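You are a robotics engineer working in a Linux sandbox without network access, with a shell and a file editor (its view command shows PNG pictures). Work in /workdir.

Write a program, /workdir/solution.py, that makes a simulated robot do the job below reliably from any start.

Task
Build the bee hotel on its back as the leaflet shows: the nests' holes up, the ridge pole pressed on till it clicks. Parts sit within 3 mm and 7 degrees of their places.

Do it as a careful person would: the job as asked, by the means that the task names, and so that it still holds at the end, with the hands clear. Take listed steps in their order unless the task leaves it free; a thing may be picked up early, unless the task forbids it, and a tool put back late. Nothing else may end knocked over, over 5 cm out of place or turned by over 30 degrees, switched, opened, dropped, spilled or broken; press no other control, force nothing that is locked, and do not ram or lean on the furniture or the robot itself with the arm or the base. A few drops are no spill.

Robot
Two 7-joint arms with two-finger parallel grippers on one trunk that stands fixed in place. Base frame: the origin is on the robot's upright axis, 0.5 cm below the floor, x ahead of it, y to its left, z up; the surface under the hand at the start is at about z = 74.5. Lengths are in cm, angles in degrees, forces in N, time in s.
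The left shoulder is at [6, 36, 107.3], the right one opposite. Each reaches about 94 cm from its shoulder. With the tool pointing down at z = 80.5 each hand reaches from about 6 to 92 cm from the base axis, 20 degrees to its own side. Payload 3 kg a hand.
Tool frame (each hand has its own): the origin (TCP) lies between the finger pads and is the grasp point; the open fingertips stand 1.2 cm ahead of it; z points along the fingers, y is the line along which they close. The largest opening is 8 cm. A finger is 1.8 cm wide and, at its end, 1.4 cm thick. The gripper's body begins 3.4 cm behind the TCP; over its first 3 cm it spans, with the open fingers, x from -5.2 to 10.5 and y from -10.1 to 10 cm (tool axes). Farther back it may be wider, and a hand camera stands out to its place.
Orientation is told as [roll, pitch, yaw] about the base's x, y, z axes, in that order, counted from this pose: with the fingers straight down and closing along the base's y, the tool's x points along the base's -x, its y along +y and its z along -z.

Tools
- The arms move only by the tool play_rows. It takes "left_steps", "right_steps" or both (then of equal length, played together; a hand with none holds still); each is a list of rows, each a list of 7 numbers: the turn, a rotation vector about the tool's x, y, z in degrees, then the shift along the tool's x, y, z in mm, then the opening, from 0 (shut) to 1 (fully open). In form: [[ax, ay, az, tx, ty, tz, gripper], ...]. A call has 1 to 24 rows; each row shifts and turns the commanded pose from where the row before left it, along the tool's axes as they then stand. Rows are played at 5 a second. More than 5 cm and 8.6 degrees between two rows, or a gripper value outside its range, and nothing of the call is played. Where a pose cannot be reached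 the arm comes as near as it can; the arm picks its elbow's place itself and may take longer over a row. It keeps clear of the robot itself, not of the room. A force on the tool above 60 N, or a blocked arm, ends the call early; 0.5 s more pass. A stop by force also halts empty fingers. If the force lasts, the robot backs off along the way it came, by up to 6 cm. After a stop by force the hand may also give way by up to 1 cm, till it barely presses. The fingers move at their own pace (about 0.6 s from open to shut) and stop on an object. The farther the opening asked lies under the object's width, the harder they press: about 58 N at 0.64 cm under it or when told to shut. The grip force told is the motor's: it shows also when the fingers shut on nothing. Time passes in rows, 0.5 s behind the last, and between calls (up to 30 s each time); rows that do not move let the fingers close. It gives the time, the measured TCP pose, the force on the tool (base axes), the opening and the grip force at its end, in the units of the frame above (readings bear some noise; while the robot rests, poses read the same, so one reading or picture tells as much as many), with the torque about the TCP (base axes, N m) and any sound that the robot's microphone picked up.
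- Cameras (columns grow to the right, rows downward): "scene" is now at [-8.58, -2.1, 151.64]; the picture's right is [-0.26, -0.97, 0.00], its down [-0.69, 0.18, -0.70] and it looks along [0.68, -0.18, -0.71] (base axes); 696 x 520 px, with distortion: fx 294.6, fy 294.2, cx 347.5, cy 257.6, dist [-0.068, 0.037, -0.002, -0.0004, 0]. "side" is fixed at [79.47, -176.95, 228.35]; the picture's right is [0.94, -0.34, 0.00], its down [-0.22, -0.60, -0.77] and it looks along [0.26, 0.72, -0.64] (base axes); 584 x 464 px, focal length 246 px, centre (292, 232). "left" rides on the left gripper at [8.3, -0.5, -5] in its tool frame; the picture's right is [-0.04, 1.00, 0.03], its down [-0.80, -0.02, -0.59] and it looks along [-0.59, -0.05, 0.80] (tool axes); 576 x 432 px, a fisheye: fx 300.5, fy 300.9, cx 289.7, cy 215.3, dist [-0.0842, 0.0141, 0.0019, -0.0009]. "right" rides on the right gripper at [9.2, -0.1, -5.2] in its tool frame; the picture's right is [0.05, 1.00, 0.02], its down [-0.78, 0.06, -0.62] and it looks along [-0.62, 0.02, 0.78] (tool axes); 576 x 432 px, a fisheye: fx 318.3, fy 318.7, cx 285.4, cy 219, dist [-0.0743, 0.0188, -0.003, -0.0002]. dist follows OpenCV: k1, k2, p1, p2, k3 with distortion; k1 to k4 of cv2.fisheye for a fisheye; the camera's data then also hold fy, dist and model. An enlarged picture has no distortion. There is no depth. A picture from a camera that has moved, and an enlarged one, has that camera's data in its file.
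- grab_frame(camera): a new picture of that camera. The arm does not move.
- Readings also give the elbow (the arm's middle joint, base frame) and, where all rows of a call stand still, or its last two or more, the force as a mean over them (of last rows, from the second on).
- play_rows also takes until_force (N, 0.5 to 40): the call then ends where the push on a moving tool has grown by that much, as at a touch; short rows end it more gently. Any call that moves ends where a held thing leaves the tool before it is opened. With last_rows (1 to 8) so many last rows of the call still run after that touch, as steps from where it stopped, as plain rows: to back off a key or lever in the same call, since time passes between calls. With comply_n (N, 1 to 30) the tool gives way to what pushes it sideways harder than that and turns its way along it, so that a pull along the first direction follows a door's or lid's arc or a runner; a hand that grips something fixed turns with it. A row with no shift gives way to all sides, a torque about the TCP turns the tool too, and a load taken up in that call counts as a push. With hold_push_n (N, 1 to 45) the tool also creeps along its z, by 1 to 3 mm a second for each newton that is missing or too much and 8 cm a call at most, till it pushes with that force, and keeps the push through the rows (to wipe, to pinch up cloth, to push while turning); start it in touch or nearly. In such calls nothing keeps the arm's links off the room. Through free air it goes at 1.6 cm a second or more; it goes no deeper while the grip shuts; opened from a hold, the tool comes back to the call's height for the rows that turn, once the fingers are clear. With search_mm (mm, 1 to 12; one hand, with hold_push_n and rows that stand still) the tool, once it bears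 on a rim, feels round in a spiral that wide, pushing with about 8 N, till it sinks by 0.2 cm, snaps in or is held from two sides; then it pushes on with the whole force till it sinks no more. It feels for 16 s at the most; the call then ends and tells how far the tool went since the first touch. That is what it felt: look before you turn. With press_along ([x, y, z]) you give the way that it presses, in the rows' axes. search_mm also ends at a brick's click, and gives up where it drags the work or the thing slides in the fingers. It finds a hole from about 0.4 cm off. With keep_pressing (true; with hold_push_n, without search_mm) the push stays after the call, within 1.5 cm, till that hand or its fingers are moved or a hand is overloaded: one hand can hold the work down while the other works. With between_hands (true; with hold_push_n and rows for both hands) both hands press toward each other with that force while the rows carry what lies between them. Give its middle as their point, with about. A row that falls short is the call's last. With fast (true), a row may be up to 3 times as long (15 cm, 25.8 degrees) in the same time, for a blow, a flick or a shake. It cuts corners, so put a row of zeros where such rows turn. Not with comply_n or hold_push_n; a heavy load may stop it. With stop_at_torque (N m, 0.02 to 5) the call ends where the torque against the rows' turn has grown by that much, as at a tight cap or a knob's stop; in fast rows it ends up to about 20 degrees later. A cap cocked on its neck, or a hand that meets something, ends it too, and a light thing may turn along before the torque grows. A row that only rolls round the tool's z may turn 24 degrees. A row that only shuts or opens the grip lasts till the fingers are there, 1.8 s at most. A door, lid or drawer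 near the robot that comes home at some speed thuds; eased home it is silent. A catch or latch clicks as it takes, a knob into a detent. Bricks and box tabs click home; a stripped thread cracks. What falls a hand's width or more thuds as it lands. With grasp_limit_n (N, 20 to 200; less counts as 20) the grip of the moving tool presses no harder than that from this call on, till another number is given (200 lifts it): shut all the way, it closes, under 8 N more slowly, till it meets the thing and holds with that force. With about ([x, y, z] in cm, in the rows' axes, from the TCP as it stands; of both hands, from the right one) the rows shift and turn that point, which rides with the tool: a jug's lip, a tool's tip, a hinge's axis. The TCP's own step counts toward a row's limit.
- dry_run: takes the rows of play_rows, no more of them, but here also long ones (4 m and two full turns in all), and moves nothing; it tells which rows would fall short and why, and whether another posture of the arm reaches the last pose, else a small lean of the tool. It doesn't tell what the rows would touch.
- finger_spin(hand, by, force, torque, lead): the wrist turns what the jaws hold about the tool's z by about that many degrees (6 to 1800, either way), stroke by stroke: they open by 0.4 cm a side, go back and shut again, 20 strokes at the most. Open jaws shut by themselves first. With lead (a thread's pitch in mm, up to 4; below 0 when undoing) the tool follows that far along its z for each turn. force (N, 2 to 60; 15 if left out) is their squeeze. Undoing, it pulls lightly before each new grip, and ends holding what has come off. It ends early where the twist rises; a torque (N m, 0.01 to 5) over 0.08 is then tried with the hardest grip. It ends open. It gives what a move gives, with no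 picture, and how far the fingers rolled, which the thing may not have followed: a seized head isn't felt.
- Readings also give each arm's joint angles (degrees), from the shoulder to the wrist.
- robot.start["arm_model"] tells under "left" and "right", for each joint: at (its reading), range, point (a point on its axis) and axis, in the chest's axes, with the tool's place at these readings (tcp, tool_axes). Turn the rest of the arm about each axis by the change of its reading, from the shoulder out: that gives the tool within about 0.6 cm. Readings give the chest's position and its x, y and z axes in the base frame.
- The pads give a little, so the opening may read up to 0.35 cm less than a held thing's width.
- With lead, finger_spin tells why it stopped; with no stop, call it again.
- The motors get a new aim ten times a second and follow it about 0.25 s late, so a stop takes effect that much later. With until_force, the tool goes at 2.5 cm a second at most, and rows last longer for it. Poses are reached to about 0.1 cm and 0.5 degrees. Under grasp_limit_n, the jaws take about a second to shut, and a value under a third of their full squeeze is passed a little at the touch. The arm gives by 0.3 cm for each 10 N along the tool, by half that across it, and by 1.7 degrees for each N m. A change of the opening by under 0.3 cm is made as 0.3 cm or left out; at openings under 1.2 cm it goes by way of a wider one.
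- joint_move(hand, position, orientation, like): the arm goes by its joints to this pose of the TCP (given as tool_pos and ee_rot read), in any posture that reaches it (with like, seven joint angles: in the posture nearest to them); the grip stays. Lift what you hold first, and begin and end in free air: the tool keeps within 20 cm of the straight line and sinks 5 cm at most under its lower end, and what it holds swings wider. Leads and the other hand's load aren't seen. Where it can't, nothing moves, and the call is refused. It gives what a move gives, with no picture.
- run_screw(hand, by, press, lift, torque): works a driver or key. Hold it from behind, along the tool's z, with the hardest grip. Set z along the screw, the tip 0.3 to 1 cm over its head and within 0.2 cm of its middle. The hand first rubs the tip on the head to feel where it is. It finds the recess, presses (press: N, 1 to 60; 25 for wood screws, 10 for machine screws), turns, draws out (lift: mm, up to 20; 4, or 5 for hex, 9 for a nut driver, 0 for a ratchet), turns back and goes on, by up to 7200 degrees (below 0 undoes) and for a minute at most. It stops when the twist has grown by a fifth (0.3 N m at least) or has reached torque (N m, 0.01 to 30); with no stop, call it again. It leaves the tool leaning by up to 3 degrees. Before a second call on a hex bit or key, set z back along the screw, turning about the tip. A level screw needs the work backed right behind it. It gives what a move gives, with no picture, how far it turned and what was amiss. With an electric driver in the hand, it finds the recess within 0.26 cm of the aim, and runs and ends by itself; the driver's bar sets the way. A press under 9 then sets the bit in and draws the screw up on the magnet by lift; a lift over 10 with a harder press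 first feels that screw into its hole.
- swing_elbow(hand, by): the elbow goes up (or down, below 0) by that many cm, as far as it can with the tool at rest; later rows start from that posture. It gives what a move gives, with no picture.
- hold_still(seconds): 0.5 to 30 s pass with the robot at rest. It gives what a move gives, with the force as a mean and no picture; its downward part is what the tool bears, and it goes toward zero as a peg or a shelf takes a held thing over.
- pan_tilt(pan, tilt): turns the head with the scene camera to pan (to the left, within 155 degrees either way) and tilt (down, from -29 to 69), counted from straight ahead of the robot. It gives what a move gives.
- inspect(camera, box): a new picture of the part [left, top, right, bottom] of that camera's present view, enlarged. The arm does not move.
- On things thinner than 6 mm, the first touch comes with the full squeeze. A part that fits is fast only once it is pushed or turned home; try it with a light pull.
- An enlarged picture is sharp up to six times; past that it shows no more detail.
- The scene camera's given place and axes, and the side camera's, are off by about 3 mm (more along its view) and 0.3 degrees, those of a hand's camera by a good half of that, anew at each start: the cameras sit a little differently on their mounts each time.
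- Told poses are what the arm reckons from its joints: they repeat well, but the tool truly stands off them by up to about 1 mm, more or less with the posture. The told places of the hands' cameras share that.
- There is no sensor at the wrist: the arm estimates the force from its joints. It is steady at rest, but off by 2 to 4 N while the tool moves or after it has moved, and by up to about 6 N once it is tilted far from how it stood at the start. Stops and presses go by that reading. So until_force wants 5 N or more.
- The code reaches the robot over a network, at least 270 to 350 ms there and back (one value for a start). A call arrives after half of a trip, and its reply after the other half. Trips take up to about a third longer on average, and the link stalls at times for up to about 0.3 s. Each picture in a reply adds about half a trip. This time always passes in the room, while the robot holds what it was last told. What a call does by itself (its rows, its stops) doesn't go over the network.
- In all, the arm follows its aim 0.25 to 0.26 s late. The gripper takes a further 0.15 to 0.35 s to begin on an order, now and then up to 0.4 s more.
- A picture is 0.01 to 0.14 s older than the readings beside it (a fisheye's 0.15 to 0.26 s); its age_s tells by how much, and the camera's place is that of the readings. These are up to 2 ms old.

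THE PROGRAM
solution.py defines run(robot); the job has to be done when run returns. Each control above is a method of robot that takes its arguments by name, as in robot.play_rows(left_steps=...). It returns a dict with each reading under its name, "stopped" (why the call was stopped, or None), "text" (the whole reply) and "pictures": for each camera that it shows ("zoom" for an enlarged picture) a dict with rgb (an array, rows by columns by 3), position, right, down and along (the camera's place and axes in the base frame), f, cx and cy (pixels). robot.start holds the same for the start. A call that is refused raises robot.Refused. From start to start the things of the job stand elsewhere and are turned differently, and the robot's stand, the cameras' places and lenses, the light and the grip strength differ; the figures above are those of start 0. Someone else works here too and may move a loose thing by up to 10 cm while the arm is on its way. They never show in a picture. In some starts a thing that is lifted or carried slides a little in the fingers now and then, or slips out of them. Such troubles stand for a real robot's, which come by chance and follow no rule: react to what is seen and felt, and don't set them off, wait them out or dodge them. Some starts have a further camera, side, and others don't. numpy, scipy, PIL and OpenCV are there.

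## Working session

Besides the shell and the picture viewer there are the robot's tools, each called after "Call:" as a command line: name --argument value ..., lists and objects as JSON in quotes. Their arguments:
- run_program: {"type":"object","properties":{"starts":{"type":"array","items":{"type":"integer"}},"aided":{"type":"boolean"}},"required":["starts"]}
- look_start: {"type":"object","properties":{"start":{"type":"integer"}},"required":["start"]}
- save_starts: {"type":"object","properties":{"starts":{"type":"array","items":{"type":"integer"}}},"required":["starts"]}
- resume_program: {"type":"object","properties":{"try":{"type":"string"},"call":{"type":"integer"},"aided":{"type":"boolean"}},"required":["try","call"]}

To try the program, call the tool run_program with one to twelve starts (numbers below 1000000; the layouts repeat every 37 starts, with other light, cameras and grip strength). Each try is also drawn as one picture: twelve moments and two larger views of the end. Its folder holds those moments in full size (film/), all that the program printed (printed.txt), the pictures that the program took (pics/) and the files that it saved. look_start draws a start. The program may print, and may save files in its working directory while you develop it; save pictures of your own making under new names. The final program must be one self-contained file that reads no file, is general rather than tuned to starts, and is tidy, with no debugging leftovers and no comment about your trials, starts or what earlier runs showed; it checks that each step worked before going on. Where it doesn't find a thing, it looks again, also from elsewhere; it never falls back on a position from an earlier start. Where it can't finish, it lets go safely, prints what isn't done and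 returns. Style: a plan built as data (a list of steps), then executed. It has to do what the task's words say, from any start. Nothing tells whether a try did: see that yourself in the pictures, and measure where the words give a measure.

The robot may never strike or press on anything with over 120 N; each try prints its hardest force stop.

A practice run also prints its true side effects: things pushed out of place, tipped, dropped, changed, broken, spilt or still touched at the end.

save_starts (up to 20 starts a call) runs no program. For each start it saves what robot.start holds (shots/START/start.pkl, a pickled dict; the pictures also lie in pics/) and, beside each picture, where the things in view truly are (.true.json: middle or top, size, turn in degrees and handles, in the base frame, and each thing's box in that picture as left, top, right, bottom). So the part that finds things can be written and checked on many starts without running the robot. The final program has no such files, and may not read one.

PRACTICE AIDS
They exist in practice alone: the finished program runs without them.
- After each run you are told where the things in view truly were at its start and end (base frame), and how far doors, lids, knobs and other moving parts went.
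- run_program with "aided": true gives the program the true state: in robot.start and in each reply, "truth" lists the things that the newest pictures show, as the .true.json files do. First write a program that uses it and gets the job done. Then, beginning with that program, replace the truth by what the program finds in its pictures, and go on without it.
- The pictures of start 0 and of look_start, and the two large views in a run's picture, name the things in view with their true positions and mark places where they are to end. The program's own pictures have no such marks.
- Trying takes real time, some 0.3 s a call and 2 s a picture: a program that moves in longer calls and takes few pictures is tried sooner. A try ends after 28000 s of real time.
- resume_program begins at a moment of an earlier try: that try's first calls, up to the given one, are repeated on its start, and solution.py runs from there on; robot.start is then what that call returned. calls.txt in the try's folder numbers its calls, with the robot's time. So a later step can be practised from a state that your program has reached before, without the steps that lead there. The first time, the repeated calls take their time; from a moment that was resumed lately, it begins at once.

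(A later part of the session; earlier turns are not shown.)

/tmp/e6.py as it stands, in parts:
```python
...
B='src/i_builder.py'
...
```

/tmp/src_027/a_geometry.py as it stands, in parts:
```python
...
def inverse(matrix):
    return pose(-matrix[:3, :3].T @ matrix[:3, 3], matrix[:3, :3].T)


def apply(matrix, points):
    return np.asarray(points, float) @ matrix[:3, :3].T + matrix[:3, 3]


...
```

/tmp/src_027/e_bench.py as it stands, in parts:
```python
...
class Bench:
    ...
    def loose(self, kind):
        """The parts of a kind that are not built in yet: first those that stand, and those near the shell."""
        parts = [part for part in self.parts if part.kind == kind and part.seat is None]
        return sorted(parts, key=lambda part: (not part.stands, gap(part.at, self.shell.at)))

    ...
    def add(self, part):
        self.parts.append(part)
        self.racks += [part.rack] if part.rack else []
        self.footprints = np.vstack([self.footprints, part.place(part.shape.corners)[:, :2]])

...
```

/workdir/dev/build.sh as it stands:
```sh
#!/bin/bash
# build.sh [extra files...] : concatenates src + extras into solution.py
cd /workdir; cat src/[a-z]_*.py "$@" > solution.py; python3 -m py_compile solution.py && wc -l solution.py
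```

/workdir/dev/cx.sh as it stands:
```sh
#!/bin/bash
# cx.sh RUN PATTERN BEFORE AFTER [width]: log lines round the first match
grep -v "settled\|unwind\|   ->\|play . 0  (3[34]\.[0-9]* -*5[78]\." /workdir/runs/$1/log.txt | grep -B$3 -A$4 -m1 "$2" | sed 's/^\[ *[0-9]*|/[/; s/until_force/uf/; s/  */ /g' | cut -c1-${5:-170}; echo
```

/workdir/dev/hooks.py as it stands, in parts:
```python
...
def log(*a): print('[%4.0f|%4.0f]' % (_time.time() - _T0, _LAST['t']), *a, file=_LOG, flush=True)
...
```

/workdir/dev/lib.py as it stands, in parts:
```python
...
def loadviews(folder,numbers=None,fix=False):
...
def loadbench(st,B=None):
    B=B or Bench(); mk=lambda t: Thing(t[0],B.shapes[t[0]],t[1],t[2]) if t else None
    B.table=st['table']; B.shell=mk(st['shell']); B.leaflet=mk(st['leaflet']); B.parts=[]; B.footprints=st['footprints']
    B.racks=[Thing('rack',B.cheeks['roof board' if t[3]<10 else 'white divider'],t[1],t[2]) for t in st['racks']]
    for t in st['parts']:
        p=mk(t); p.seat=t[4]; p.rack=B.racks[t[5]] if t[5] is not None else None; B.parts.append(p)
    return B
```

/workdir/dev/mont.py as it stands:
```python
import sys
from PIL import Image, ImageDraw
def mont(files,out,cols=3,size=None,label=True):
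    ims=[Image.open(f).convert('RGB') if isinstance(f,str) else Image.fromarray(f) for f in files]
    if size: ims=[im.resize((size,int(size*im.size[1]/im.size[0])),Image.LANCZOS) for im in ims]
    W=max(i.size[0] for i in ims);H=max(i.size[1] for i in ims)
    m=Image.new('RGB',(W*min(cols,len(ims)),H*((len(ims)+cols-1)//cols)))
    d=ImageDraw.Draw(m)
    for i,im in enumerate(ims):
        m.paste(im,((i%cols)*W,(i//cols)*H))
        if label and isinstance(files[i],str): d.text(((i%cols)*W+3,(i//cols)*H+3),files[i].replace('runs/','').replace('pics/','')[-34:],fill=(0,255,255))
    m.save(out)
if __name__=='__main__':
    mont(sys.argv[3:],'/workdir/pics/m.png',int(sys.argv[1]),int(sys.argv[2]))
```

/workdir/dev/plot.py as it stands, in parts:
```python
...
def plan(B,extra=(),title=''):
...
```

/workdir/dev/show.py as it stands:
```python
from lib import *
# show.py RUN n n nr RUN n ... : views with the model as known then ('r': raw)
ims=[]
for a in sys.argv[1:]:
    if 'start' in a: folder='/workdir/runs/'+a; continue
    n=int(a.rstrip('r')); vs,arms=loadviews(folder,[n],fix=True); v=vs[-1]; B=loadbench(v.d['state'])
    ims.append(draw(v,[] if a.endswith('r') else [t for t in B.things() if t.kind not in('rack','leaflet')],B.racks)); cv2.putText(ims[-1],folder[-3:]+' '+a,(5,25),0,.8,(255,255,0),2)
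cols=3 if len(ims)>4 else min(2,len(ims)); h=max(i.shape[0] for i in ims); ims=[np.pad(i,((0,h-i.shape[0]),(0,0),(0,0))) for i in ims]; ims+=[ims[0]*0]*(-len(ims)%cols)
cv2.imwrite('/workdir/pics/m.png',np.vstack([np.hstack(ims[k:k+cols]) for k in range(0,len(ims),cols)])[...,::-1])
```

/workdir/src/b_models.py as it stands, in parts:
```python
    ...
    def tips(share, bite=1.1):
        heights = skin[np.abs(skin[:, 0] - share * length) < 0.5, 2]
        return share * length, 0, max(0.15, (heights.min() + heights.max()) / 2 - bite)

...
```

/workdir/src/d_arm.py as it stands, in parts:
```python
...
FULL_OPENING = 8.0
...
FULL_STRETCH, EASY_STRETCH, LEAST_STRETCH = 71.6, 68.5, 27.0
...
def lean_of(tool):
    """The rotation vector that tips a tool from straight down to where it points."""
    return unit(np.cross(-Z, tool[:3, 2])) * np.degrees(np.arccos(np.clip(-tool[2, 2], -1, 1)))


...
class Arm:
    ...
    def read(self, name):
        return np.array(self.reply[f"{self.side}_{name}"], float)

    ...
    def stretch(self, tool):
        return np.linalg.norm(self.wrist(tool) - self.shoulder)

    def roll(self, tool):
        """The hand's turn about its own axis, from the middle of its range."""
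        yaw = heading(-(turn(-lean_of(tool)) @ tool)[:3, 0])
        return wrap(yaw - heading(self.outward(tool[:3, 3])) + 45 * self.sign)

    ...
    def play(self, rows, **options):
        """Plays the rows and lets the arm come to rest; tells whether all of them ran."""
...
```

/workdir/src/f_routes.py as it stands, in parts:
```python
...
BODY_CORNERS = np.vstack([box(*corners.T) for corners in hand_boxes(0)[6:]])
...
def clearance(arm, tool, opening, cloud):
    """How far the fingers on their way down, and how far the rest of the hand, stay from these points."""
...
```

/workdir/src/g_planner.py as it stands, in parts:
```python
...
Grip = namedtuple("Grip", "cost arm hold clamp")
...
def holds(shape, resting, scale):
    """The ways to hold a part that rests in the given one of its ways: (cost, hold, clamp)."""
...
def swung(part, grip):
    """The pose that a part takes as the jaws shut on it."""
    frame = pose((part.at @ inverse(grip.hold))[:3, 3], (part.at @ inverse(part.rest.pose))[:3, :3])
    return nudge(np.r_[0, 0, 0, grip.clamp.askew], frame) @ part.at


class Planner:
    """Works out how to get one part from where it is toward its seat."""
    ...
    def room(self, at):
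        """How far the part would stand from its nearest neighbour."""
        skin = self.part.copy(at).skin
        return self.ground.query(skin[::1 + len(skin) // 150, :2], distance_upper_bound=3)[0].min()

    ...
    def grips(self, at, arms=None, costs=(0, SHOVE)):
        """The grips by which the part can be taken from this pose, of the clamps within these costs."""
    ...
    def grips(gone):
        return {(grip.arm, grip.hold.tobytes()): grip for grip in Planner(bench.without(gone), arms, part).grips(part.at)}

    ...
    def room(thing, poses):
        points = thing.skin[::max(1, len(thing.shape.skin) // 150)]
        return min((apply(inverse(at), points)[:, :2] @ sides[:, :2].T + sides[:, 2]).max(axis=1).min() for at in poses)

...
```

View /workdir/pics/m.png

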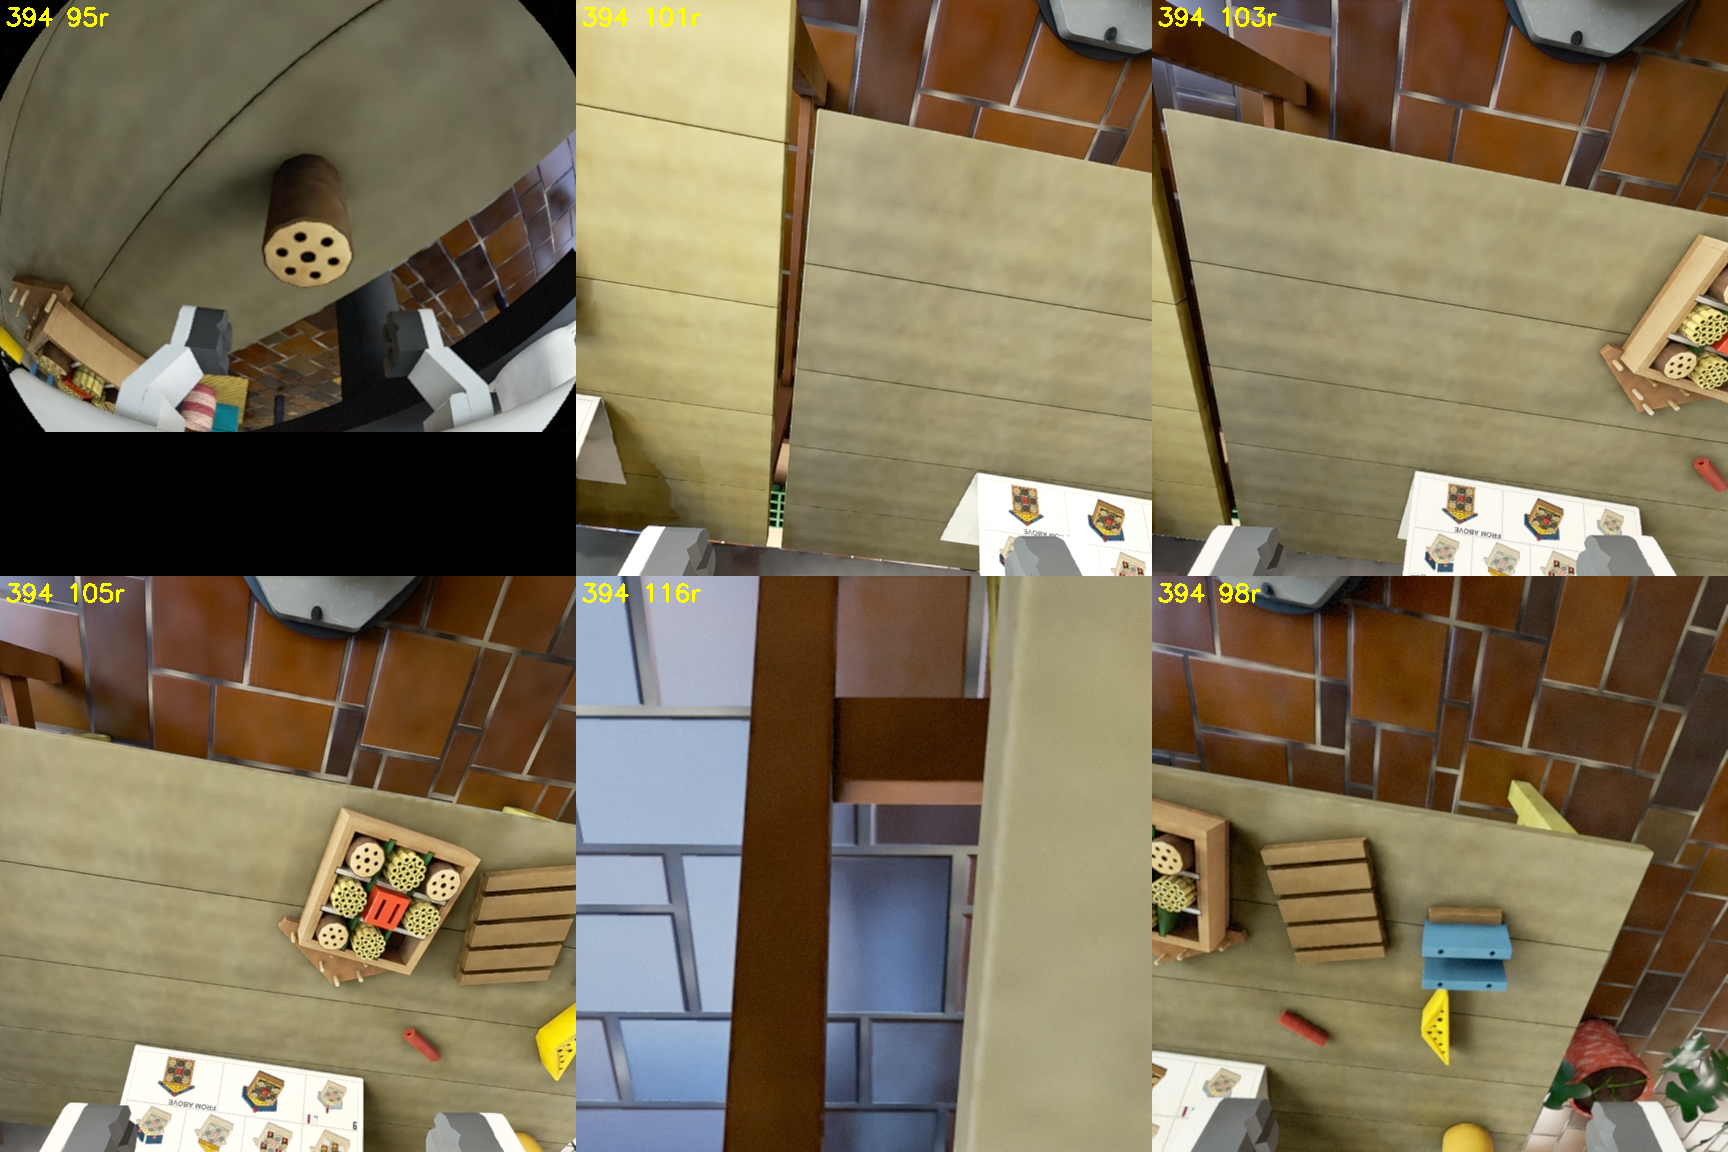

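```bash
cd /workdir/dev && python t47.py | tail -32 | sed 's/array//g; s/np.float64//g' | cut -c1-150
```

```text
015_start115 dril from [ 64. -25.] hand [ 64. -24.] h 15 -> []
017_start150 cane from [ 59. -50.] hand [ 59. -47.] h 15 -> [(([ 58., -59.]), (1.9), 'LYING')]
017_start150 dril from [ 79. -37.] hand [68. -7.] h 15 -> [(([ 74., -21.]), (1.9), 'LYING')]
017_start153 cane from [ 76. -13.] hand [34. 58.] h 39 -> [(([ 76., -13.]), (-0.0), 'UP')]
019_start153 ridg from [46. 35.] hand [51. 32.] h 18 -> [(([49., 33.]), (1.1), 'LYING')]
020_start191 dril from [84. 22.] hand [82. 21.] h 15 -> [(([90., 10.]), (2.0), 'LYING')]
020_start196 nest from [ 69. -51.] hand [34. 58.] h 39 -> [(([ 71., -50.]), (2.0), 'LYING')]
020_start199 ridg from [41. 12.] hand [34. 58.] h 39 -> []
022_start225 cane from [ 86. -28.] hand [34. 58.] h 39 -> [(([ 86., -29.]), (-0.0), 'UP')]
023_start241 ridg from [79. 12.] hand [74. 13.] h 8 -> [(([72., 12.]), (1.1), 'LYING')]
025_start245 cane from [ 73. -56.] hand [34. 58.] h 39 -> [(([ 71., -47.]), (1.9), 'LYING')]
025_start245 dril from [ 65. -30.] hand [ 65. -30.] h 8 -> [(([ 66., -30.]), (-0.0), 'UP')]
025_start245 dril from [ 66. -30.] hand [ 65. -29.] h 14 -> [(([ 67., -30.]), (1.8), 'LYING')]
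025_start245 dril from [ 50. -47.] hand [ 51. -38.] h 15 -> [(([ 54., -50.]), (1.8), 'LYING')]
025_start246 dril from [ 50. -11.] hand [52. -4.] h 15 -> [(([62., 20.]), (4.2), 'LYING')]
025_start250 dril from [ 42. -40.] hand [ 43. -40.] h 15 -> []
027_start259 dril from [ 45. -29.] hand [ 57. -26.] h 15 -> [(([ 42., -32.]), (2.0), 'LYING')]
027_start261 dril from [ 56. -18.] hand [ 56. -18.] h 8 -> [(([ 56., -18.]), (0.0), 'UP')]
027_start261 dril from [ 79. -37.] hand [ 79. -37.] h 15 -> [(([ 72., -40.]), (1.9), 'LYING')]
027_start266 nest from [ 56. -36.] hand [34. 58.] h 39 -> [(([ 55., -36.]), (-0.0), 'UP')]
030_start320 dril from [ 51. -34.] hand [ 53. -26.] h 14 -> []
030_start324 dril from [ 47. -72.] hand [ 52. -58.] h 16 -> [(([ 59., -70.]), (2.0), 'LYING')]
030_start324 dril from [ 56. -67.] hand [ 55. -53.] h 17 -> [(([ 45., -55.]), (2.0), 'LYING')]
032_start298 cane from [ 73. -16.] hand [34. 58.] h 39 -> [(([ 73., -16.]), (0.0), 'UP')]
032_start299 dril from [ 57. -45.] hand [ 63. -35.] h 8 -> [(([ 60., -41.]), (-0.0), 'UP')]
032_start299 dril from [ 60. -41.] hand [ 60. -41.] h 8 -> [(([ 59., -41.]), (-0.0), 'UP')]
032_start306 ridg from [85.  5.] hand [85.  4.] h 4 -> [(([87.,  4.]), (1.1), 'LYING')]
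033_start379 cane from [ 73. -56.] hand [ 62. -50.] h 8 -> [(([ 61., -50.]), (-0.0), 'UP')]
033_start385 dril from [ 80. -42.] hand [ 74. -32.] h 8 -> [(([ 77., -38.]), (0.0), 'UP')]
033_start394 dril from [ 51. -34.] hand [ 64. -12.] h 15 -> []
033_start397 dril from [ 74. -70.] hand [ 65. -38.] h 8 -> [(([ 67., -43.]), (1.9), 'LYING')]
033_start403 dril from [ 81. -19.] hand [ 69. -19.] h 8 -> [(([ 76., -19.]), (0.0), 'UP')]
```

```bash
cd /workdir && dev/cx.sh 033_start370 '!!' 8 10 190; grep -v "settled\|unwind\|   ->" runs/033_start373/log.txt | awk -F'[|\\]]' '$2>925 && $2<1200' | sed 's/^\[ *[0-9]*|/[/; s/until_force/uf/; s/  */ /g' | cut -c1-170; cd dev; python show.py 033_start373 105 116 127 138
```

```text
[ 968] play l 12 {'uf': 8.0} (53.96 0.13 105.12|yaw -90.3 tilt 12.3) F [-0.1 -2.2 -0.9] open 3.56 
[ 970] play l 0 (53.98 0.13 105.13|yaw -90.3 tilt 12.3) F [ 1.1 -2.5 -1.1] open 2.2 
[ 970] let go at (29.37 10.13 22.94|yaw -9.6 tilt 0.3) F [0.6 0.7 4.4]
[ 971] play r 0 (54.04 -0.20 99.43|yaw 126.5 tilt 89.8) F [1.8 0.2 4. ] open 3.63 
[ 974] hop [ 53.93 0.12 101.64] ('seat', 'left', 'cost 1.6 short 0.00', 'pitch -12', '(0.00 13.74 1.40|yaw 0.0 tilt 0.0)')
[ 993] refit hotel v117 [ 0.01 -0.01 -0.12] [ 0. -0. -0.2] [0.61 0.84 0.63] 301
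[ 993] refit ridge pole v117 [-0.36 -0.02 0.2 ] [ 0. -1.6 0. ] [0.83 1. 0.98] 65
[ 998] play l 19 {'uf': 8.0} (54.48 -29.18 91.11|yaw -80.7 tilt 10.6) F [ 0. -1.9 -0.8] open 2.2 TOUCH 
[ 998] !! build v117 Setback the ridge pole did not get down to its seat
[ 998] !!! RECOVER Setback the ridge pole did not get down to its seat
[ 999] play l 0 (54.41 -29.06 91.13|yaw -80.7 tilt 10.6) F [-0.7 -2.1 -0.9] open 2.2 
[1000] STEP [16] ridge pole
[1000] hop [ 54.45 -29.46 87.47] ('seat', 'left', 'cost 3.9 short 0.00', 'pitch -11', '(0.00 13.74 1.40|yaw -15.0 tilt 0.0)')
[1003] refit hotel v118 [-0.04 0. -0.09] [ 0. -0. 0.] [0.64 0.84 0.53] 309
[1011] witness ('(69.56 -44.93 102.65|yaw 139.9 tilt 40.1)', array([ -19.5, 49.8, 10.3, 50.1, 12. , 115.6, -148.4]))
[1011] refit hotel v119 [-0.07 0.11 0.13] [0. 0. 0.1] [0.71 1. 1. ] 455
[1011] refit ridge pole v118 [ 0.3 -0. -0.14] [ 0. 1.4 -0.2] [0.8 1. 0.97] 65 [0.91 0.99 0.81] 56
[1018] play l 18 {'uf': 8.0} (54.49 -29.43 86.62|yaw -96.4 tilt 11.9) F [-0.4 -1.7 -0.4] open 2.2 
[1018] refit hotel v120 [-0.03 0. -0.1 ] [-0. -0. 0.2] [0.72 0.74 0.42] 251

[ 926] play r 0 (64.20 -12.72 82.43|yaw 75.6 tilt 0.9) F [ 0.6 -0.4 0.7] open 4.74 
[ 928] refit hotel v104 [ 0.01 -0.01 0.11] [-0. -0. -0.] [0.74 0.97 0.99] 364
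[ 928] refit drilled log v104 [-0.01 0.08 -0.02] [-0.2 -0.1 -0.1] [0.77 1. 0.64] 119
[ 928] proud -0.02
[ 928] STEP [13] gable block
[ 928] hop [78.25 34.12 76.79] ('table', 'left', 'cost 17.2 short 0.00', 'pitch -0', '(56.00 -28.00 74.40|yaw -20.0 tilt 0.0)')
[ 940] refit gable block v105 [ 0.07 0.22 -0.1 ] [-0. 0. 0.1] [0.99 0.94 0.69] 122
[ 944] play l 12 {'uf': 8.0} (81.58 29.00 77.79|yaw -57.8 tilt 0.2) F [ 2.5 1.1 -0.3] open 3.22 
[ 947] play l 0 (81.59 29.13 77.89|yaw -57.3 tilt 0.3) F [ 1.9 -0.1 -0.4] open 0.0 
[ 949] play l 0 (81.59 29.13 77.89|yaw -57.3 tilt 0.3) F [ 1.7 0. -0.6] open 3.18 
[ 949] !! build v105 Lost the fingers missed the gable block
[ 949] !!! RECOVER Lost the fingers missed the gable block
[ 950] play l 0 (81.59 29.13 77.89|yaw -57.3 tilt 0.3) F [ 1.6 -0.2 -0.5] open 3.18 
[ 954] play r 0 (34.12 -58.12 113.24|yaw -0.0 tilt 0.1) F [ 0.7 -0.3 -1.3] open 4.74 
[ 992] survey done; missing {}
[ 992] STEP [13] gable block
[ 992] hop [75.18 39.38 76.71] ('table', 'left', 'cost 16.5 short 0.00', 'pitch -0', '(56.00 -28.00 74.40|yaw 140.0 tilt 0.0)')
[1012] refit gable block v116 [0.01 0.11 0.01] [0. 0. 0.2] [0.9 0.99 0.89] 239
[1017] play l 12 {'uf': 8.0} (76.20 45.56 77.92|yaw -100.1 tilt 0.1) F [2.5 0.9 0.6] open 3.18 
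[1018] play l 0 (76.20 45.56 77.93|yaw -100.1 tilt 0.1) F [2.9 1. 1.4] open 0.0 
[1020] play l 0 (76.20 45.56 77.93|yaw -100.1 tilt 0.1) F [2.9 0.8 1.5] open 3.18 
[1020] !! build v116 Lost the fingers missed the gable block
[1020] !!! RECOVER Lost the fingers missed the gable block
[1021] play l 0 (76.20 45.56 77.93|yaw -100.1 tilt 0.1) F [2.7 0.8 1.2] open 3.18 
[1025] play r 0 (33.88 -57.99 113.17|yaw -0.2 tilt 0.3) F [0.1 0.4 0.2] open 7.99 
[1051] play l 0 (33.97 58.00 113.42|yaw -0.0 tilt 0.1) F [ 0.7 0.1 -0.3] open 7.99 
[1067] survey done; missing {}
[1067] STEP [13] gable block
[1067] hop [74.53 36.27 76.71] ('table', 'left', 'cost 20.0 short 0.00', 'pitch 24', '(62.00 -34.00 74.40|yaw -60.0 tilt 0.0)')
[1082] play r 0 (34.03 -58.03 113.40|yaw 0.2 tilt 0.1) F [ 0.6 0.3 -0.5] open 7.99 
[1087] refit gable block v127 [-0.02 0.09 0.02] [-0. -0. 0.2] [0.99 0.93 0.98] 149
[1092] play l 12 {'uf': 8.0} (77.18 30.81 77.60|yaw -63.4 tilt 23.9) F [1. 0.9 0.5] open 3.18 
[1094] play l 0 (77.17 30.81 77.61|yaw -63.4 tilt 23.9) F [1.2 1.2 0.1] open 0.0 
[1095] play l 0 (77.18 30.81 77.61|yaw -63.4 tilt 23.9) F [1. 0.9 0. ] open 3.18 
[1095] !! build v127 Lost the fingers missed the gable block
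[1095] !!! RECOVER Lost the fingers missed the gable block
[1096] play l 0 (77.18 30.81 77.61|yaw -63.4 tilt 23.9) F [1.2 1.1 0.3] open 3.18 
[1100] play r 0 (34.03 -58.01 113.41|yaw 0.2 tilt 0.1) F [0.5 0.6 0.2] open 7.99 
[1138] survey done; missing {}
[1138] STEP [13] gable block
[1138] hop [72.45 46.33 76.7 ] ('seat', 'left', 'cost 5.2 short 1.75', 'pitch 0', '(0.00 10.23 1.40|yaw 0.0 tilt 0.0)')
[1157] refit gable block v138 [0. 0.09 0.03] [0. 0. 0.1] [0.93 0.96 1. ] 189
[1161] play l 11 {'uf': 8.0} (72.51 46.48 78.97|yaw -91.2 tilt 0.3) F [1.2 1.1 0.8] open 5.7 
[1163] play l 0 (72.51 46.48 78.96|yaw -91.2 tilt 0.3) F [1.5 1.3 0.5] open 4.25 
[1165] hop [72.48 46.43 79.26] ('seat', 'left', 'cost 4.3 short 1.75', 'pitch -0', '(0.00 10.23 1.40|yaw 0.0 tilt 0.0)')
[1173] refit hotel v139 [0.06 0.05 0.01] [ 0. 0. -0.1] [0.77 0.97 0.59] 271
[1173] refit gable block v139 [-0.08 -0.04 0.07] [ 0. 0.2 -0.2] [0.91 0.97 0.98] 195
[1180] play l 19 {'uf': 8.0} (56.22 -11.17 83.64|yaw -60.1 tilt 0.4) F [0.3 1.5 0.6] open 4.25 
[1180] refit hotel v140 [0.01 0.02 0.01] [0. 0. 0.] [0.68 0.96 0.45] 154
[1180] refit gable block v140 [-0.01 0. -0. ] [0.1 0.2 0.1] [0.92 0.97 0.98] 195
[1185] play l 8 {'uf': 6} (56.69 -11.02 82.49|yaw -60.6 tilt 0.3) F [1.1 1.7 0.7] open 4.25 
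[1186] play l 1 {'uf': 12} (56.72 -11.03 82.27|yaw -60.6 tilt 0.3) F [ 0. 1.5 -0.6] open 4.25 
[1186] let go at (-0.06 10.75 3.30|yaw -0.2 tilt 0.0) F [ 0. 1.5 -0.6]
[1188] play l 0 (56.72 -11.02 82.28|yaw -60.6 tilt 0.3) F [-0.4 1.7 -0.5] open 4.74 
[1190] refit hotel v141 [ 0.14 0.09 -0.03] [ 0. 0. -0.1] [0.76 0.97 0.92] 458
[1190] refit gable block v141 [ 0.03 -0.01 0.02] [ 0.1 -0.1 -0.1] [0.91 0.98 1. ] 188
[1190] proud 0.03
[1190] STEP [14] roof board
[1190] hop [64.93 34.98 79.26] ('seat', 'left', 'cost 0.0 short 0.00', 'pitch -0', '(5.84 10.46 1.40|yaw -32.0 tilt 0.0)')
[1196] refit roof board v142 [-0.24 0.19 0.11] [ 0.3 -0.2 1.1] [0.91 0.99 1. ] 87
```

View /workdir/pics/m.png

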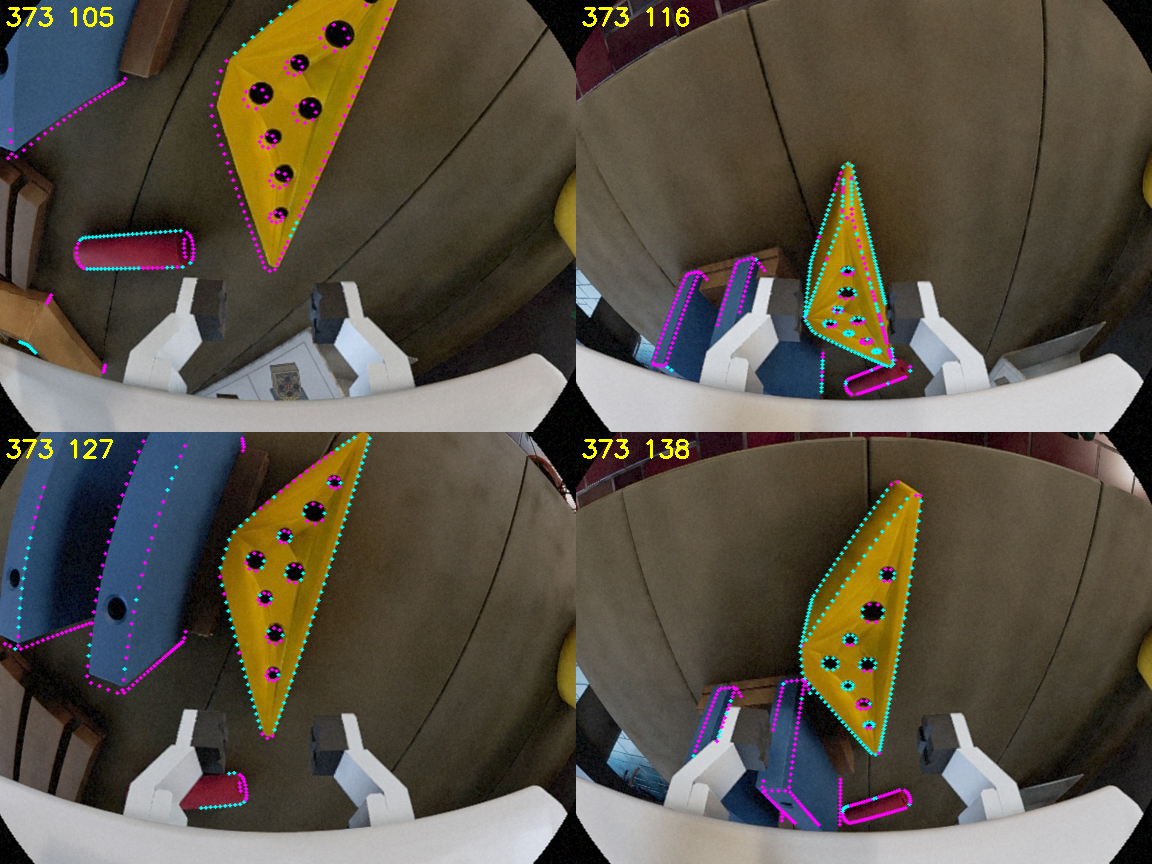

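```bash
cd /workdir && cat > dev/t52.py <<'EOF'
import re,glob
for f in sorted(glob.glob('/workdir/runs/0[123][0-9]_*/log.txt')):
    L=[l for l in open(f) if 'settled' not in l]
    for i,l in enumerate(L[:-4]):
        if 'refit gable block' in l and "'until_force': 8.0" in L[i+1] and re.search(r'play . 0',L[i+2]):
            a,b=(float(re.search(r'open ([\d.]+)',x)[1]) for x in L[i+1:i+3])
            t=re.search(r'tilt ([\d.]+)',L[i+1])[1]
            if b<a-0.3 and b<3.65:
                bad=[x.split('Lost')[-1].split('Setback')[-1].strip() for x in L[i+3:i+12] if '!! ' in x and 'RECOVER' not in x][:1]
                print(f.split('/')[-2],re.search(r'v\d+',l)[0],a,b,'tilt',t,bad)
EOF
python dev/t52.py
```

```text
013_start78 v33 5.09 3.51 tilt 0.1 []
013_start88 v36 4.92 3.44 tilt 0.1 []
014_start131 v102 4.79 3.04 tilt 0.2 ['the gable block is not where it should be']
014_start131 v114 4.79 3.09 tilt 0.1 ['the gable block is not where it should be']
014_start131 v126 4.86 3.13 tilt 12.0 ['the gable block slid in the fingers']
014_start133 v108 5.22 3.48 tilt 0.1 ['the gable block slid in the fingers']
014_start133 v143 5.2 3.5 tilt 0.3 ['the gable block slid in the fingers']
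017_start150 v118 4.89 3.51 tilt 12.1 []
017_start153 v119 4.85 0.0 tilt 0.1 ['the fingers missed the gable block']
017_start153 v130 4.77 0.0 tilt 0.0 ['the fingers missed the gable block']
017_start153 v141 4.81 0.0 tilt 0.2 ['the fingers missed the gable block']
017_start158 v89 4.46 1.5 tilt 27.6 ['the gable block is not where it should be']
020_start186 v111 3.81 1.6 tilt 20.5 []
020_start196 v187 4.75 1.39 tilt 33.1 []
022_start225 v116 3.94 1.65 tilt 15.7 []
025_start245 v165 4.38 1.46 tilt 30.4 []
026_start257 v103 3.12 1.75 tilt 23.8 []
027_start260 v113 3.86 1.58 tilt 15.9 []
027_start270 v115 3.81 1.65 tilt 30.7 []
030_start319 v100 4.37 1.48 tilt 30.1 []
032_start297 v102 3.9 1.54 tilt 20.6 ['there is no free place for the gable block']
032_start299 v153 4.0 1.61 tilt 19.5 ['the gable block slipped out of the fingers']
032_start307 v113 3.82 1.7 tilt 25.6 []
032_start356 v117 4.37 1.37 tilt 25.2 []
033_start373 v105 3.22 0.0 tilt 0.2 ['the fingers missed the gable block']
033_start373 v116 3.18 0.0 tilt 0.1 ['the fingers missed the gable block']
033_start373 v127 3.18 0.0 tilt 23.9 ['the fingers missed the gable block']
```

```bash
cd /workdir/dev && cat t46.py; cat plot.py; cat > t53.py <<'EOF'
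from lib import *
from plot import plan
ims=[]
for run,n in (('033_start373',105),('032_start297',102),('032_start307',113),('032_start356',117)):
    vs,arms=loadviews('/workdir/runs/'+run,[n]); B=loadbench(vs[0].d['state']); ims.append(plan(B,[]))
mont(ims,'/workdir/pics/m.png',2,700)
EOF
python t53.py
```

```text
# plan with the drop point: t46.py RUN VIEW x y
from lib import *
from plot import plan
ims=[]
a=sys.argv[1:]
for run,n,x,y in zip(a[::4],a[1::4],a[2::4],a[3::4]):
    vs,arms=loadviews('/workdir/runs/'+run,[int(n)]); B=loadbench(vs[0].d['state'])
    ims.append(plan(B,[ring(2,12,(float(x),float(y)))],run))
mont(ims,'/workdir/pics/m.png',2,640)
from lib import *
COL={'red':(220,40,40),'green':(30,160,60),'blue':(40,80,220),'yellow':(230,200,0),'straw':(190,180,90),'wood':(150,100,50),'white':(130,130,130)}
def plan(B,extra=(),title=''):
    k=4; im=np.full((100*k,160*k,3),255,np.uint8); P=lambda p:(int((75-p[1])*k),int((125-p[0])*k))
    for s in (1,-1):
        for r in (77,89): cv2.circle(im,P((6,36*s)),r*k,(200,200,255),1)
    for t in B.things():
        for p in t.skin: cv2.circle(im,P(p),0,COL[t.shape.colour] if t.kind!='rack' else (230,210,190),-1)
    for t in B.parts:
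        for p in t.skin: cv2.circle(im,P(p),0,COL[t.shape.colour],-1)
    for pts in extra: cv2.polylines(im,[cv2.convexHull(np.array([P(p) for p in pts]))],True,(0,0,0),1)
    cv2.putText(im,title,(5,20),0,.6,(0,0,0),1); return im
if __name__=='__main__':
    mont([plan(loadbench(pickle.load(open(f'/workdir/runs/{f}/bench.pkl','rb'))[0]),title=f) for f in sys.argv[1:]],'/workdir/pics/m.png',2,640)
```

View /workdir/pics/m.png

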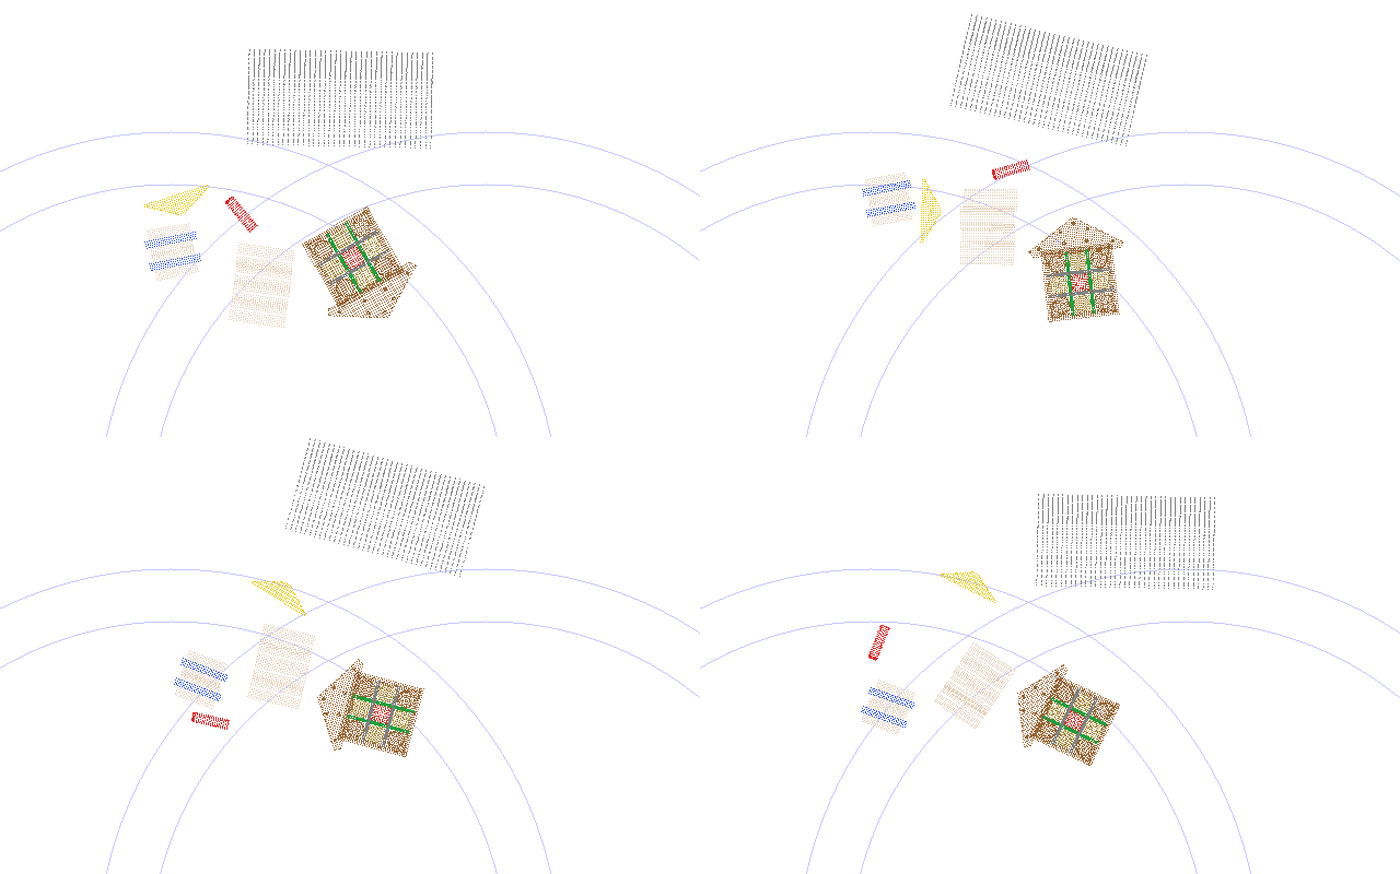

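```bash
cd /workdir && cat > dev/x_try.py <<'EOF'

def _open_to(self, opening):
    self.asked = float(np.clip(opening, 0, FULL_OPENING))
    if opening == 0:
        self.play([], grasp_limit_n=20)
        log('grip', self.read('grasp_force'))
        for _ in range(3): self.play([]); log('grip', self.read('grasp_force'))
    else: self.play([])
Arm.open_to=_open_to
ATTEMPTS=2
EOF
python dev/mkresume.py 033_start373 104 13 1 dev/x_try.py
```

```text
2285 solution.py
call 409 928.5 s grab_frame
```

Call:
resume_program --try "033_start373" --call 409

```text
start 373: the program ran to its end; ended at 1036 s after 47 calls; force stops 0; side effects: none; picture: runs/034_start373/film.png
truly, at the start (base frame, cm): bee hotel shell middle [78.1, -9.4, 77.6], turned 180.0 degrees; slotted divider middle [61.7, 15.1, 77.7], turned 82.0 degrees; slotted divider middle [57.5, 15.6, 77.7], turned 82.0 degrees; slotted divider middle [53.3, 16.2, 77.7], turned 82.0 degrees; slotted divider middle [65.8, 14.5, 77.7], turned 82.0 degrees; drilled log middle [60.7, -17.5, 77.9], turned -1.0 degrees; cane bundle middle [63.1, -30.0, 77.9], turned 145.0 degrees; drilled log middle [53.2, -17.6, 77.9], turned -82.0 degrees; cane bundle middle [57.2, -35.0, 77.9], turned -127.0 degrees; slotted nest block middle [66.0, -39.6, 77.9], turned -42.0 degrees; cane bundle middle [86.3, -28.5, 77.9], turned -115.0 degrees; drilled log middle [57.4, -44.8, 77.9], turned -8.0 degrees; cane bundle middle [72.6, -26.1, 77.9], turned 49.0 degrees; drilled log middle [77.5, -47.0, 77.9], turned 78.0 degrees; gable block middle [78.4, 34.3, 76.8], turned 108.0 degrees; roof board middle [64.9, 35.0, 79.3], turned 101.0 degrees
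truly, at the end (base frame, cm): bee hotel shell middle [62.9, -7.6, 77.6], turned 120.0 degrees; slotted divider middle [63.9, -7.0, 78.3], turned 120.0 degrees; slotted divider middle [68.2, -4.5, 78.3], turned 120.0 degrees; slotted divider middle [67.3, -7.9, 78.3], turned 30.0 degrees; slotted divider middle [64.8, -3.6, 78.3], turned 30.0 degrees; drilled log middle [72.9, -7.7, 79.4], turned -91.0 degrees; cane bundle middle [61.7, -8.3, 79.4], turned 14.0 degrees; drilled log middle [67.8, 0.9, 79.4], turned 3.0 degrees; cane bundle middle [70.5, -3.2, 79.4], turned -53.0 degrees; slotted nest block middle [66.1, -5.7, 79.4], turned -60.0 degrees; cane bundle middle [68.6, -10.1, 79.4], turned -150.0 degrees; drilled log middle [59.2, -4.0, 79.4], turned 60.0 degrees; cane bundle middle [63.5, -1.3, 79.4], turned 119.0 degrees; drilled log middle [64.1, -12.7, 79.4], turned 178.0 degrees; gable block middle [76.3, 31.6, 76.8], turned 103.0 degrees; roof board middle [64.9, 35.0, 79.3], turned 101.0 degrees
Stopped, as the fingers missed the gable block. Not built in: gable block.
```

```bash
cd /workdir && grep -v "settled\|unwind\|   ->" runs/034_start373/log.txt | sed 's/^\[ *[0-9]*|/[/; s/until_force/uf/; s/  */ /g' | cut -c1-170
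```

```text
[ 0] STEP [0] gable block
[ 0] hop [78.25 34.12 76.79] ('table', 'left', 'cost 17.2 short 0.00', 'pitch -0', '(56.00 -28.00 74.40|yaw -20.0 tilt 0.0)')
[ 941] refit gable block v2 [ 0.08 0.25 -0.1 ] [-0. 0. 0.1] [0.99 0.94 0.69] 122
[ 945] play l 12 {'uf': 8.0} (81.57 29.20 77.91|yaw -57.6 tilt 0.2) F [-0.5 0.5 -0.2] open 3.22 
[ 948] play l 0 {'grasp_limit_n': 20} (81.59 29.15 77.91|yaw -57.6 tilt 0.2) F [ 0.3 1. -0.3] open 0.0 the held thing left the tool 
[ 948] grip 4.5
[ 949] play l 0 (81.60 29.12 77.93|yaw -57.6 tilt 0.2) F [ 0.3 0.8 -0.2] open 0.0 
[ 949] grip 4.5
[ 951] play l 0 (81.60 29.12 77.93|yaw -57.6 tilt 0.2) F [ 0.4 1. -0.3] open 0.0 
[ 951] grip 4.5
[ 952] play l 0 (81.60 29.12 77.93|yaw -57.6 tilt 0.2) F [ 0.4 1. -0.2] open 0.0 
[ 952] grip 4.7
[ 953] play l 0 (81.60 29.12 77.93|yaw -57.6 tilt 0.2) F [ 0.4 0.9 -0.3] open 3.18 
[ 953] !! build v2 Lost the fingers missed the gable block
[ 953] !!! RECOVER Lost the fingers missed the gable block
[ 954] play l 0 (81.60 29.12 77.93|yaw -57.6 tilt 0.2) F [ 0.5 1.1 -0.4] open 3.18 
[ 958] play r 0 (34.14 -58.13 113.29|yaw 0.3 tilt 0.1) F [0. 1.1 0.8] open 4.74 
[ 996] survey done; missing {}
[ 996] STEP [0] gable block
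[ 996] hop [76.64 37.25 76.72] ('table', 'left', 'cost 19.7 short 0.00', 'pitch -18', '(62.00 -34.00 74.40|yaw 140.0 tilt 0.0)')
[1018] refit gable block v13 [ 0.01 -0.01 -0.05] [0. 0. 0.2] [0.9 1. 0.93] 233
[1022] play l 12 {'uf': 8.0} (77.17 43.44 77.69|yaw -95.7 tilt 18.1) F [ 0.9 0.4 -0.1] open 3.15 
[1025] play l 0 {'grasp_limit_n': 20} (77.19 43.48 77.68|yaw -95.6 tilt 18.1) F [1.2 1.3 0. ] open 0.0 the held thing left the tool 
[1025] grip 17.0
[1026] play l 0 (77.19 43.49 77.68|yaw -95.6 tilt 18.1) F [1.2 1.4 0.3] open 0.0 
[1026] grip 17.7
[1028] play l 0 (77.19 43.49 77.68|yaw -95.6 tilt 18.1) F [1.2 1.3 0. ] open 0.0 
[1028] grip 17.2
[1029] play l 0 (77.19 43.49 77.68|yaw -95.6 tilt 18.1) F [ 0.9 1.1 -0.2] open 0.0 
[1029] grip 18.2
[1030] play l 0 (77.19 43.49 77.68|yaw -95.6 tilt 18.1) F [ 1.1 1.2 -0.2] open 3.18 
[1030] !! build v13 Lost the fingers missed the gable block
[1036] END
```

```bash
cd /workdir/dev && cat > t54.py <<'EOF'
from lib import *
CASES=(('033_start373',105),('032_start299',153),('032_start297',102),('027_start260',113),('032_start307',113),('027_start270',115),('032_start356',117),('030_start319',100),('026_start257',103),('022_start225',116))
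if __name__=='__main__':
  for run,n in CASES:
    vs,arms=loadviews('/workdir/runs/'+run,[n]); B=loadbench(vs[0].d['state']); arms=list(arms.values())
    p=B.loose('gable block')[0]; P=Planner(B,arms,p); print(run,int(run[-3:])%37,p.middle,p.stands,round(np.linalg.norm((p.middle-arms[0].shoulder)[:2]),1))
    seen=set()
    for g in P.grips(p.at):
        k=abs(g.clamp.tips[0])
        if k in seen: continue
        seen.add(k); T=p.at@inverse(g.hold)
        print('   %.1f'%g.cost,np.array(g.clamp.tips),g.clamp.askew,'lean %.0f stretch %.1f'%(np.linalg.norm(lean_of(T)),g.arm.stretch(T)))
    rows=[]
    for c,hold,cl in holds(p.shape,p.resting,p.scale):
        a=arms[0]; T=p.at@inverse(hold)
        if cl.tips[0]==0 and a.stretch(T)<FULL_STRETCH+2 and abs(a.roll(T))<150:
            f,b=clearance(a,T,min(8,cl.width*p.scale+cl.slack),P.cloud); r=P.room(swung(p,Grip(0,a,hold,cl))); b=min(b,apply(T,BODY_CORNERS)[:,2].min()-B.table)
            rows.append((-min(FULL_STRETCH-a.stretch(T),f*3-.1-3*(f==0),b-.3-3*(b==0),r-.4),'      near miss: ask%s lean %.0f stretch %.1f f %.2f b %.2f room %.2f'%(cl.askew,np.linalg.norm(lean_of(T)),a.stretch(T),f,b,r)))
    for r in sorted(rows)[:1]: print(r[1])
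EOF
python t54.py
```

```text
033_start373 3 [78.25 34.12 76.79] True 72.3
   7.0 [-5.7  -1.45  2.2 ] [0. 0. 0.] lean 0 stretch 67.6
   7.2 [-3.   -0.75  2.2 ] [0. 0. 0.] lean 0 stretch 65.9
   9.3 [0.  0.  2.4] [ 0.  0. 24.] lean 18 stretch 68.7
      near miss: ask[ 0.  0. 24.] lean 18 stretch 68.7 f 0.11 b 0.40 room 2.30
032_start299 3 [78.23 34.12 76.78] True 72.3
   7.0 [-5.7  -1.45  2.2 ] [0. 0. 0.] lean 0 stretch 67.6
   7.2 [-3.   -0.75  2.2 ] [0. 0. 0.] lean 0 stretch 65.8
   9.4 [0.  0.  2.4] [ 0.  0. 24.] lean 18 stretch 68.6
      near miss: ask[ 0.  0. 24.] lean 18 stretch 68.6 f 0.08 b 0.46 room 2.34
032_start297 1 [76.74 22.25 76.26] True 72.1
   8.4 [ 5.7  -1.45  2.2 ] [-14.  -0.  -0.] lean 14 stretch 59.2
   11.9 [ 3.   -0.75  2.2 ] [-14.  -0.  -0.] lean 24 stretch 55.2
      near miss: ask[ 0.  0. 12.] lean 24 stretch 57.9 f 0.03 b 0.79 room 1.44
027_start260 1 [77.04 22.3  76.41] True 72.3
   8.4 [ 5.7  -1.45  2.2 ] [-14.  -0.  -0.] lean 14 stretch 59.5
   10.8 [ 3.   -0.75  2.2 ] [-14.  -0.  -0.] lean 20 stretch 56.8
      near miss: ask[ 0.  0. 12.] lean 18 stretch 59.4 f 0.00 b 0.33 room 1.31
032_start307 11 [89.61 10.36 75.43] True 87.5
   11.4 [ 5.7  -1.45  2.2 ] [14.  0.  0.] lean 21 stretch 71.2
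   13.6 [ 3.   -0.75  2.2 ] [ -0.  -0. -45.] lean 33 stretch 70.2
      near miss: ask[25.  0.  0.] lean 25 stretch 72.6 f 1.92 b 0.05 room inf
027_start270 11 [89.98 10.49 75.48] True 87.8
   11.7 [ 5.7  -1.45  2.2 ] [14.  0.  0.] lean 21 stretch 71.5
   13.9 [ 3.   -0.75  2.2 ] [ -0.  -0. -45.] lean 33 stretch 70.5
      near miss: ask[25.  0.  0.] lean 25 stretch 72.9 f 1.99 b 0.04 room inf
032_start356 23 [91.96 12.95 76.69] True 89.0
   10.9 [ 5.7  -1.45  2.2 ] [25.  0.  0.] lean 25 stretch 71.5
   14.1 [ 3.   -0.75  2.2 ] [ -0.  -0. -45.] lean 41 stretch 70.9
      near miss: ask[25.  0.  0.] lean 28 stretch 73.4 f 2.00 b 1.65 room inf
030_start319 23 [92.5  13.28 76.72] True 89.4
   11.9 [ 5.7  -1.45  2.2 ] [25.  0.  0.] lean 30 stretch 71.2
   14.4 [ 3.   -0.75  2.2 ] [ -0.  -0. -45.] lean 41 stretch 71.3
026_start257 35 [87.93  7.75 76.21] True 86.7
   8.7 [-5.7  -1.45  2.2 ] [-14.  -0.  -0.] lean 20 stretch 68.2
   9.0 [0.  0.  2.4] [-14.  -0.  -0.] lean 28 stretch 71.1
   9.7 [-3.   -0.75  2.2 ] [-14.  -0.  -0.] lean 32 stretch 68.3
      near miss: ask[ -0.  -0. -24.] lean 33 stretch 70.2 f 2.00 b 1.38 room inf
022_start225 3 [78.71 34.26 76.73] True 72.7
   7.0 [-5.7  -1.45  2.2 ] [0. 0. 0.] lean 0 stretch 68.0
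   7.1 [-3.   -0.75  2.2 ] [0. 0. 0.] lean 0 stretch 66.3
   9.6 [0.  0.  2.4] [ 0.  0. 24.] lean 18 stretch 69.1
      near miss: ask[ 0.  0. 24.] lean 18 stretch 69.1 f 0.12 b 0.53 room 2.64
```

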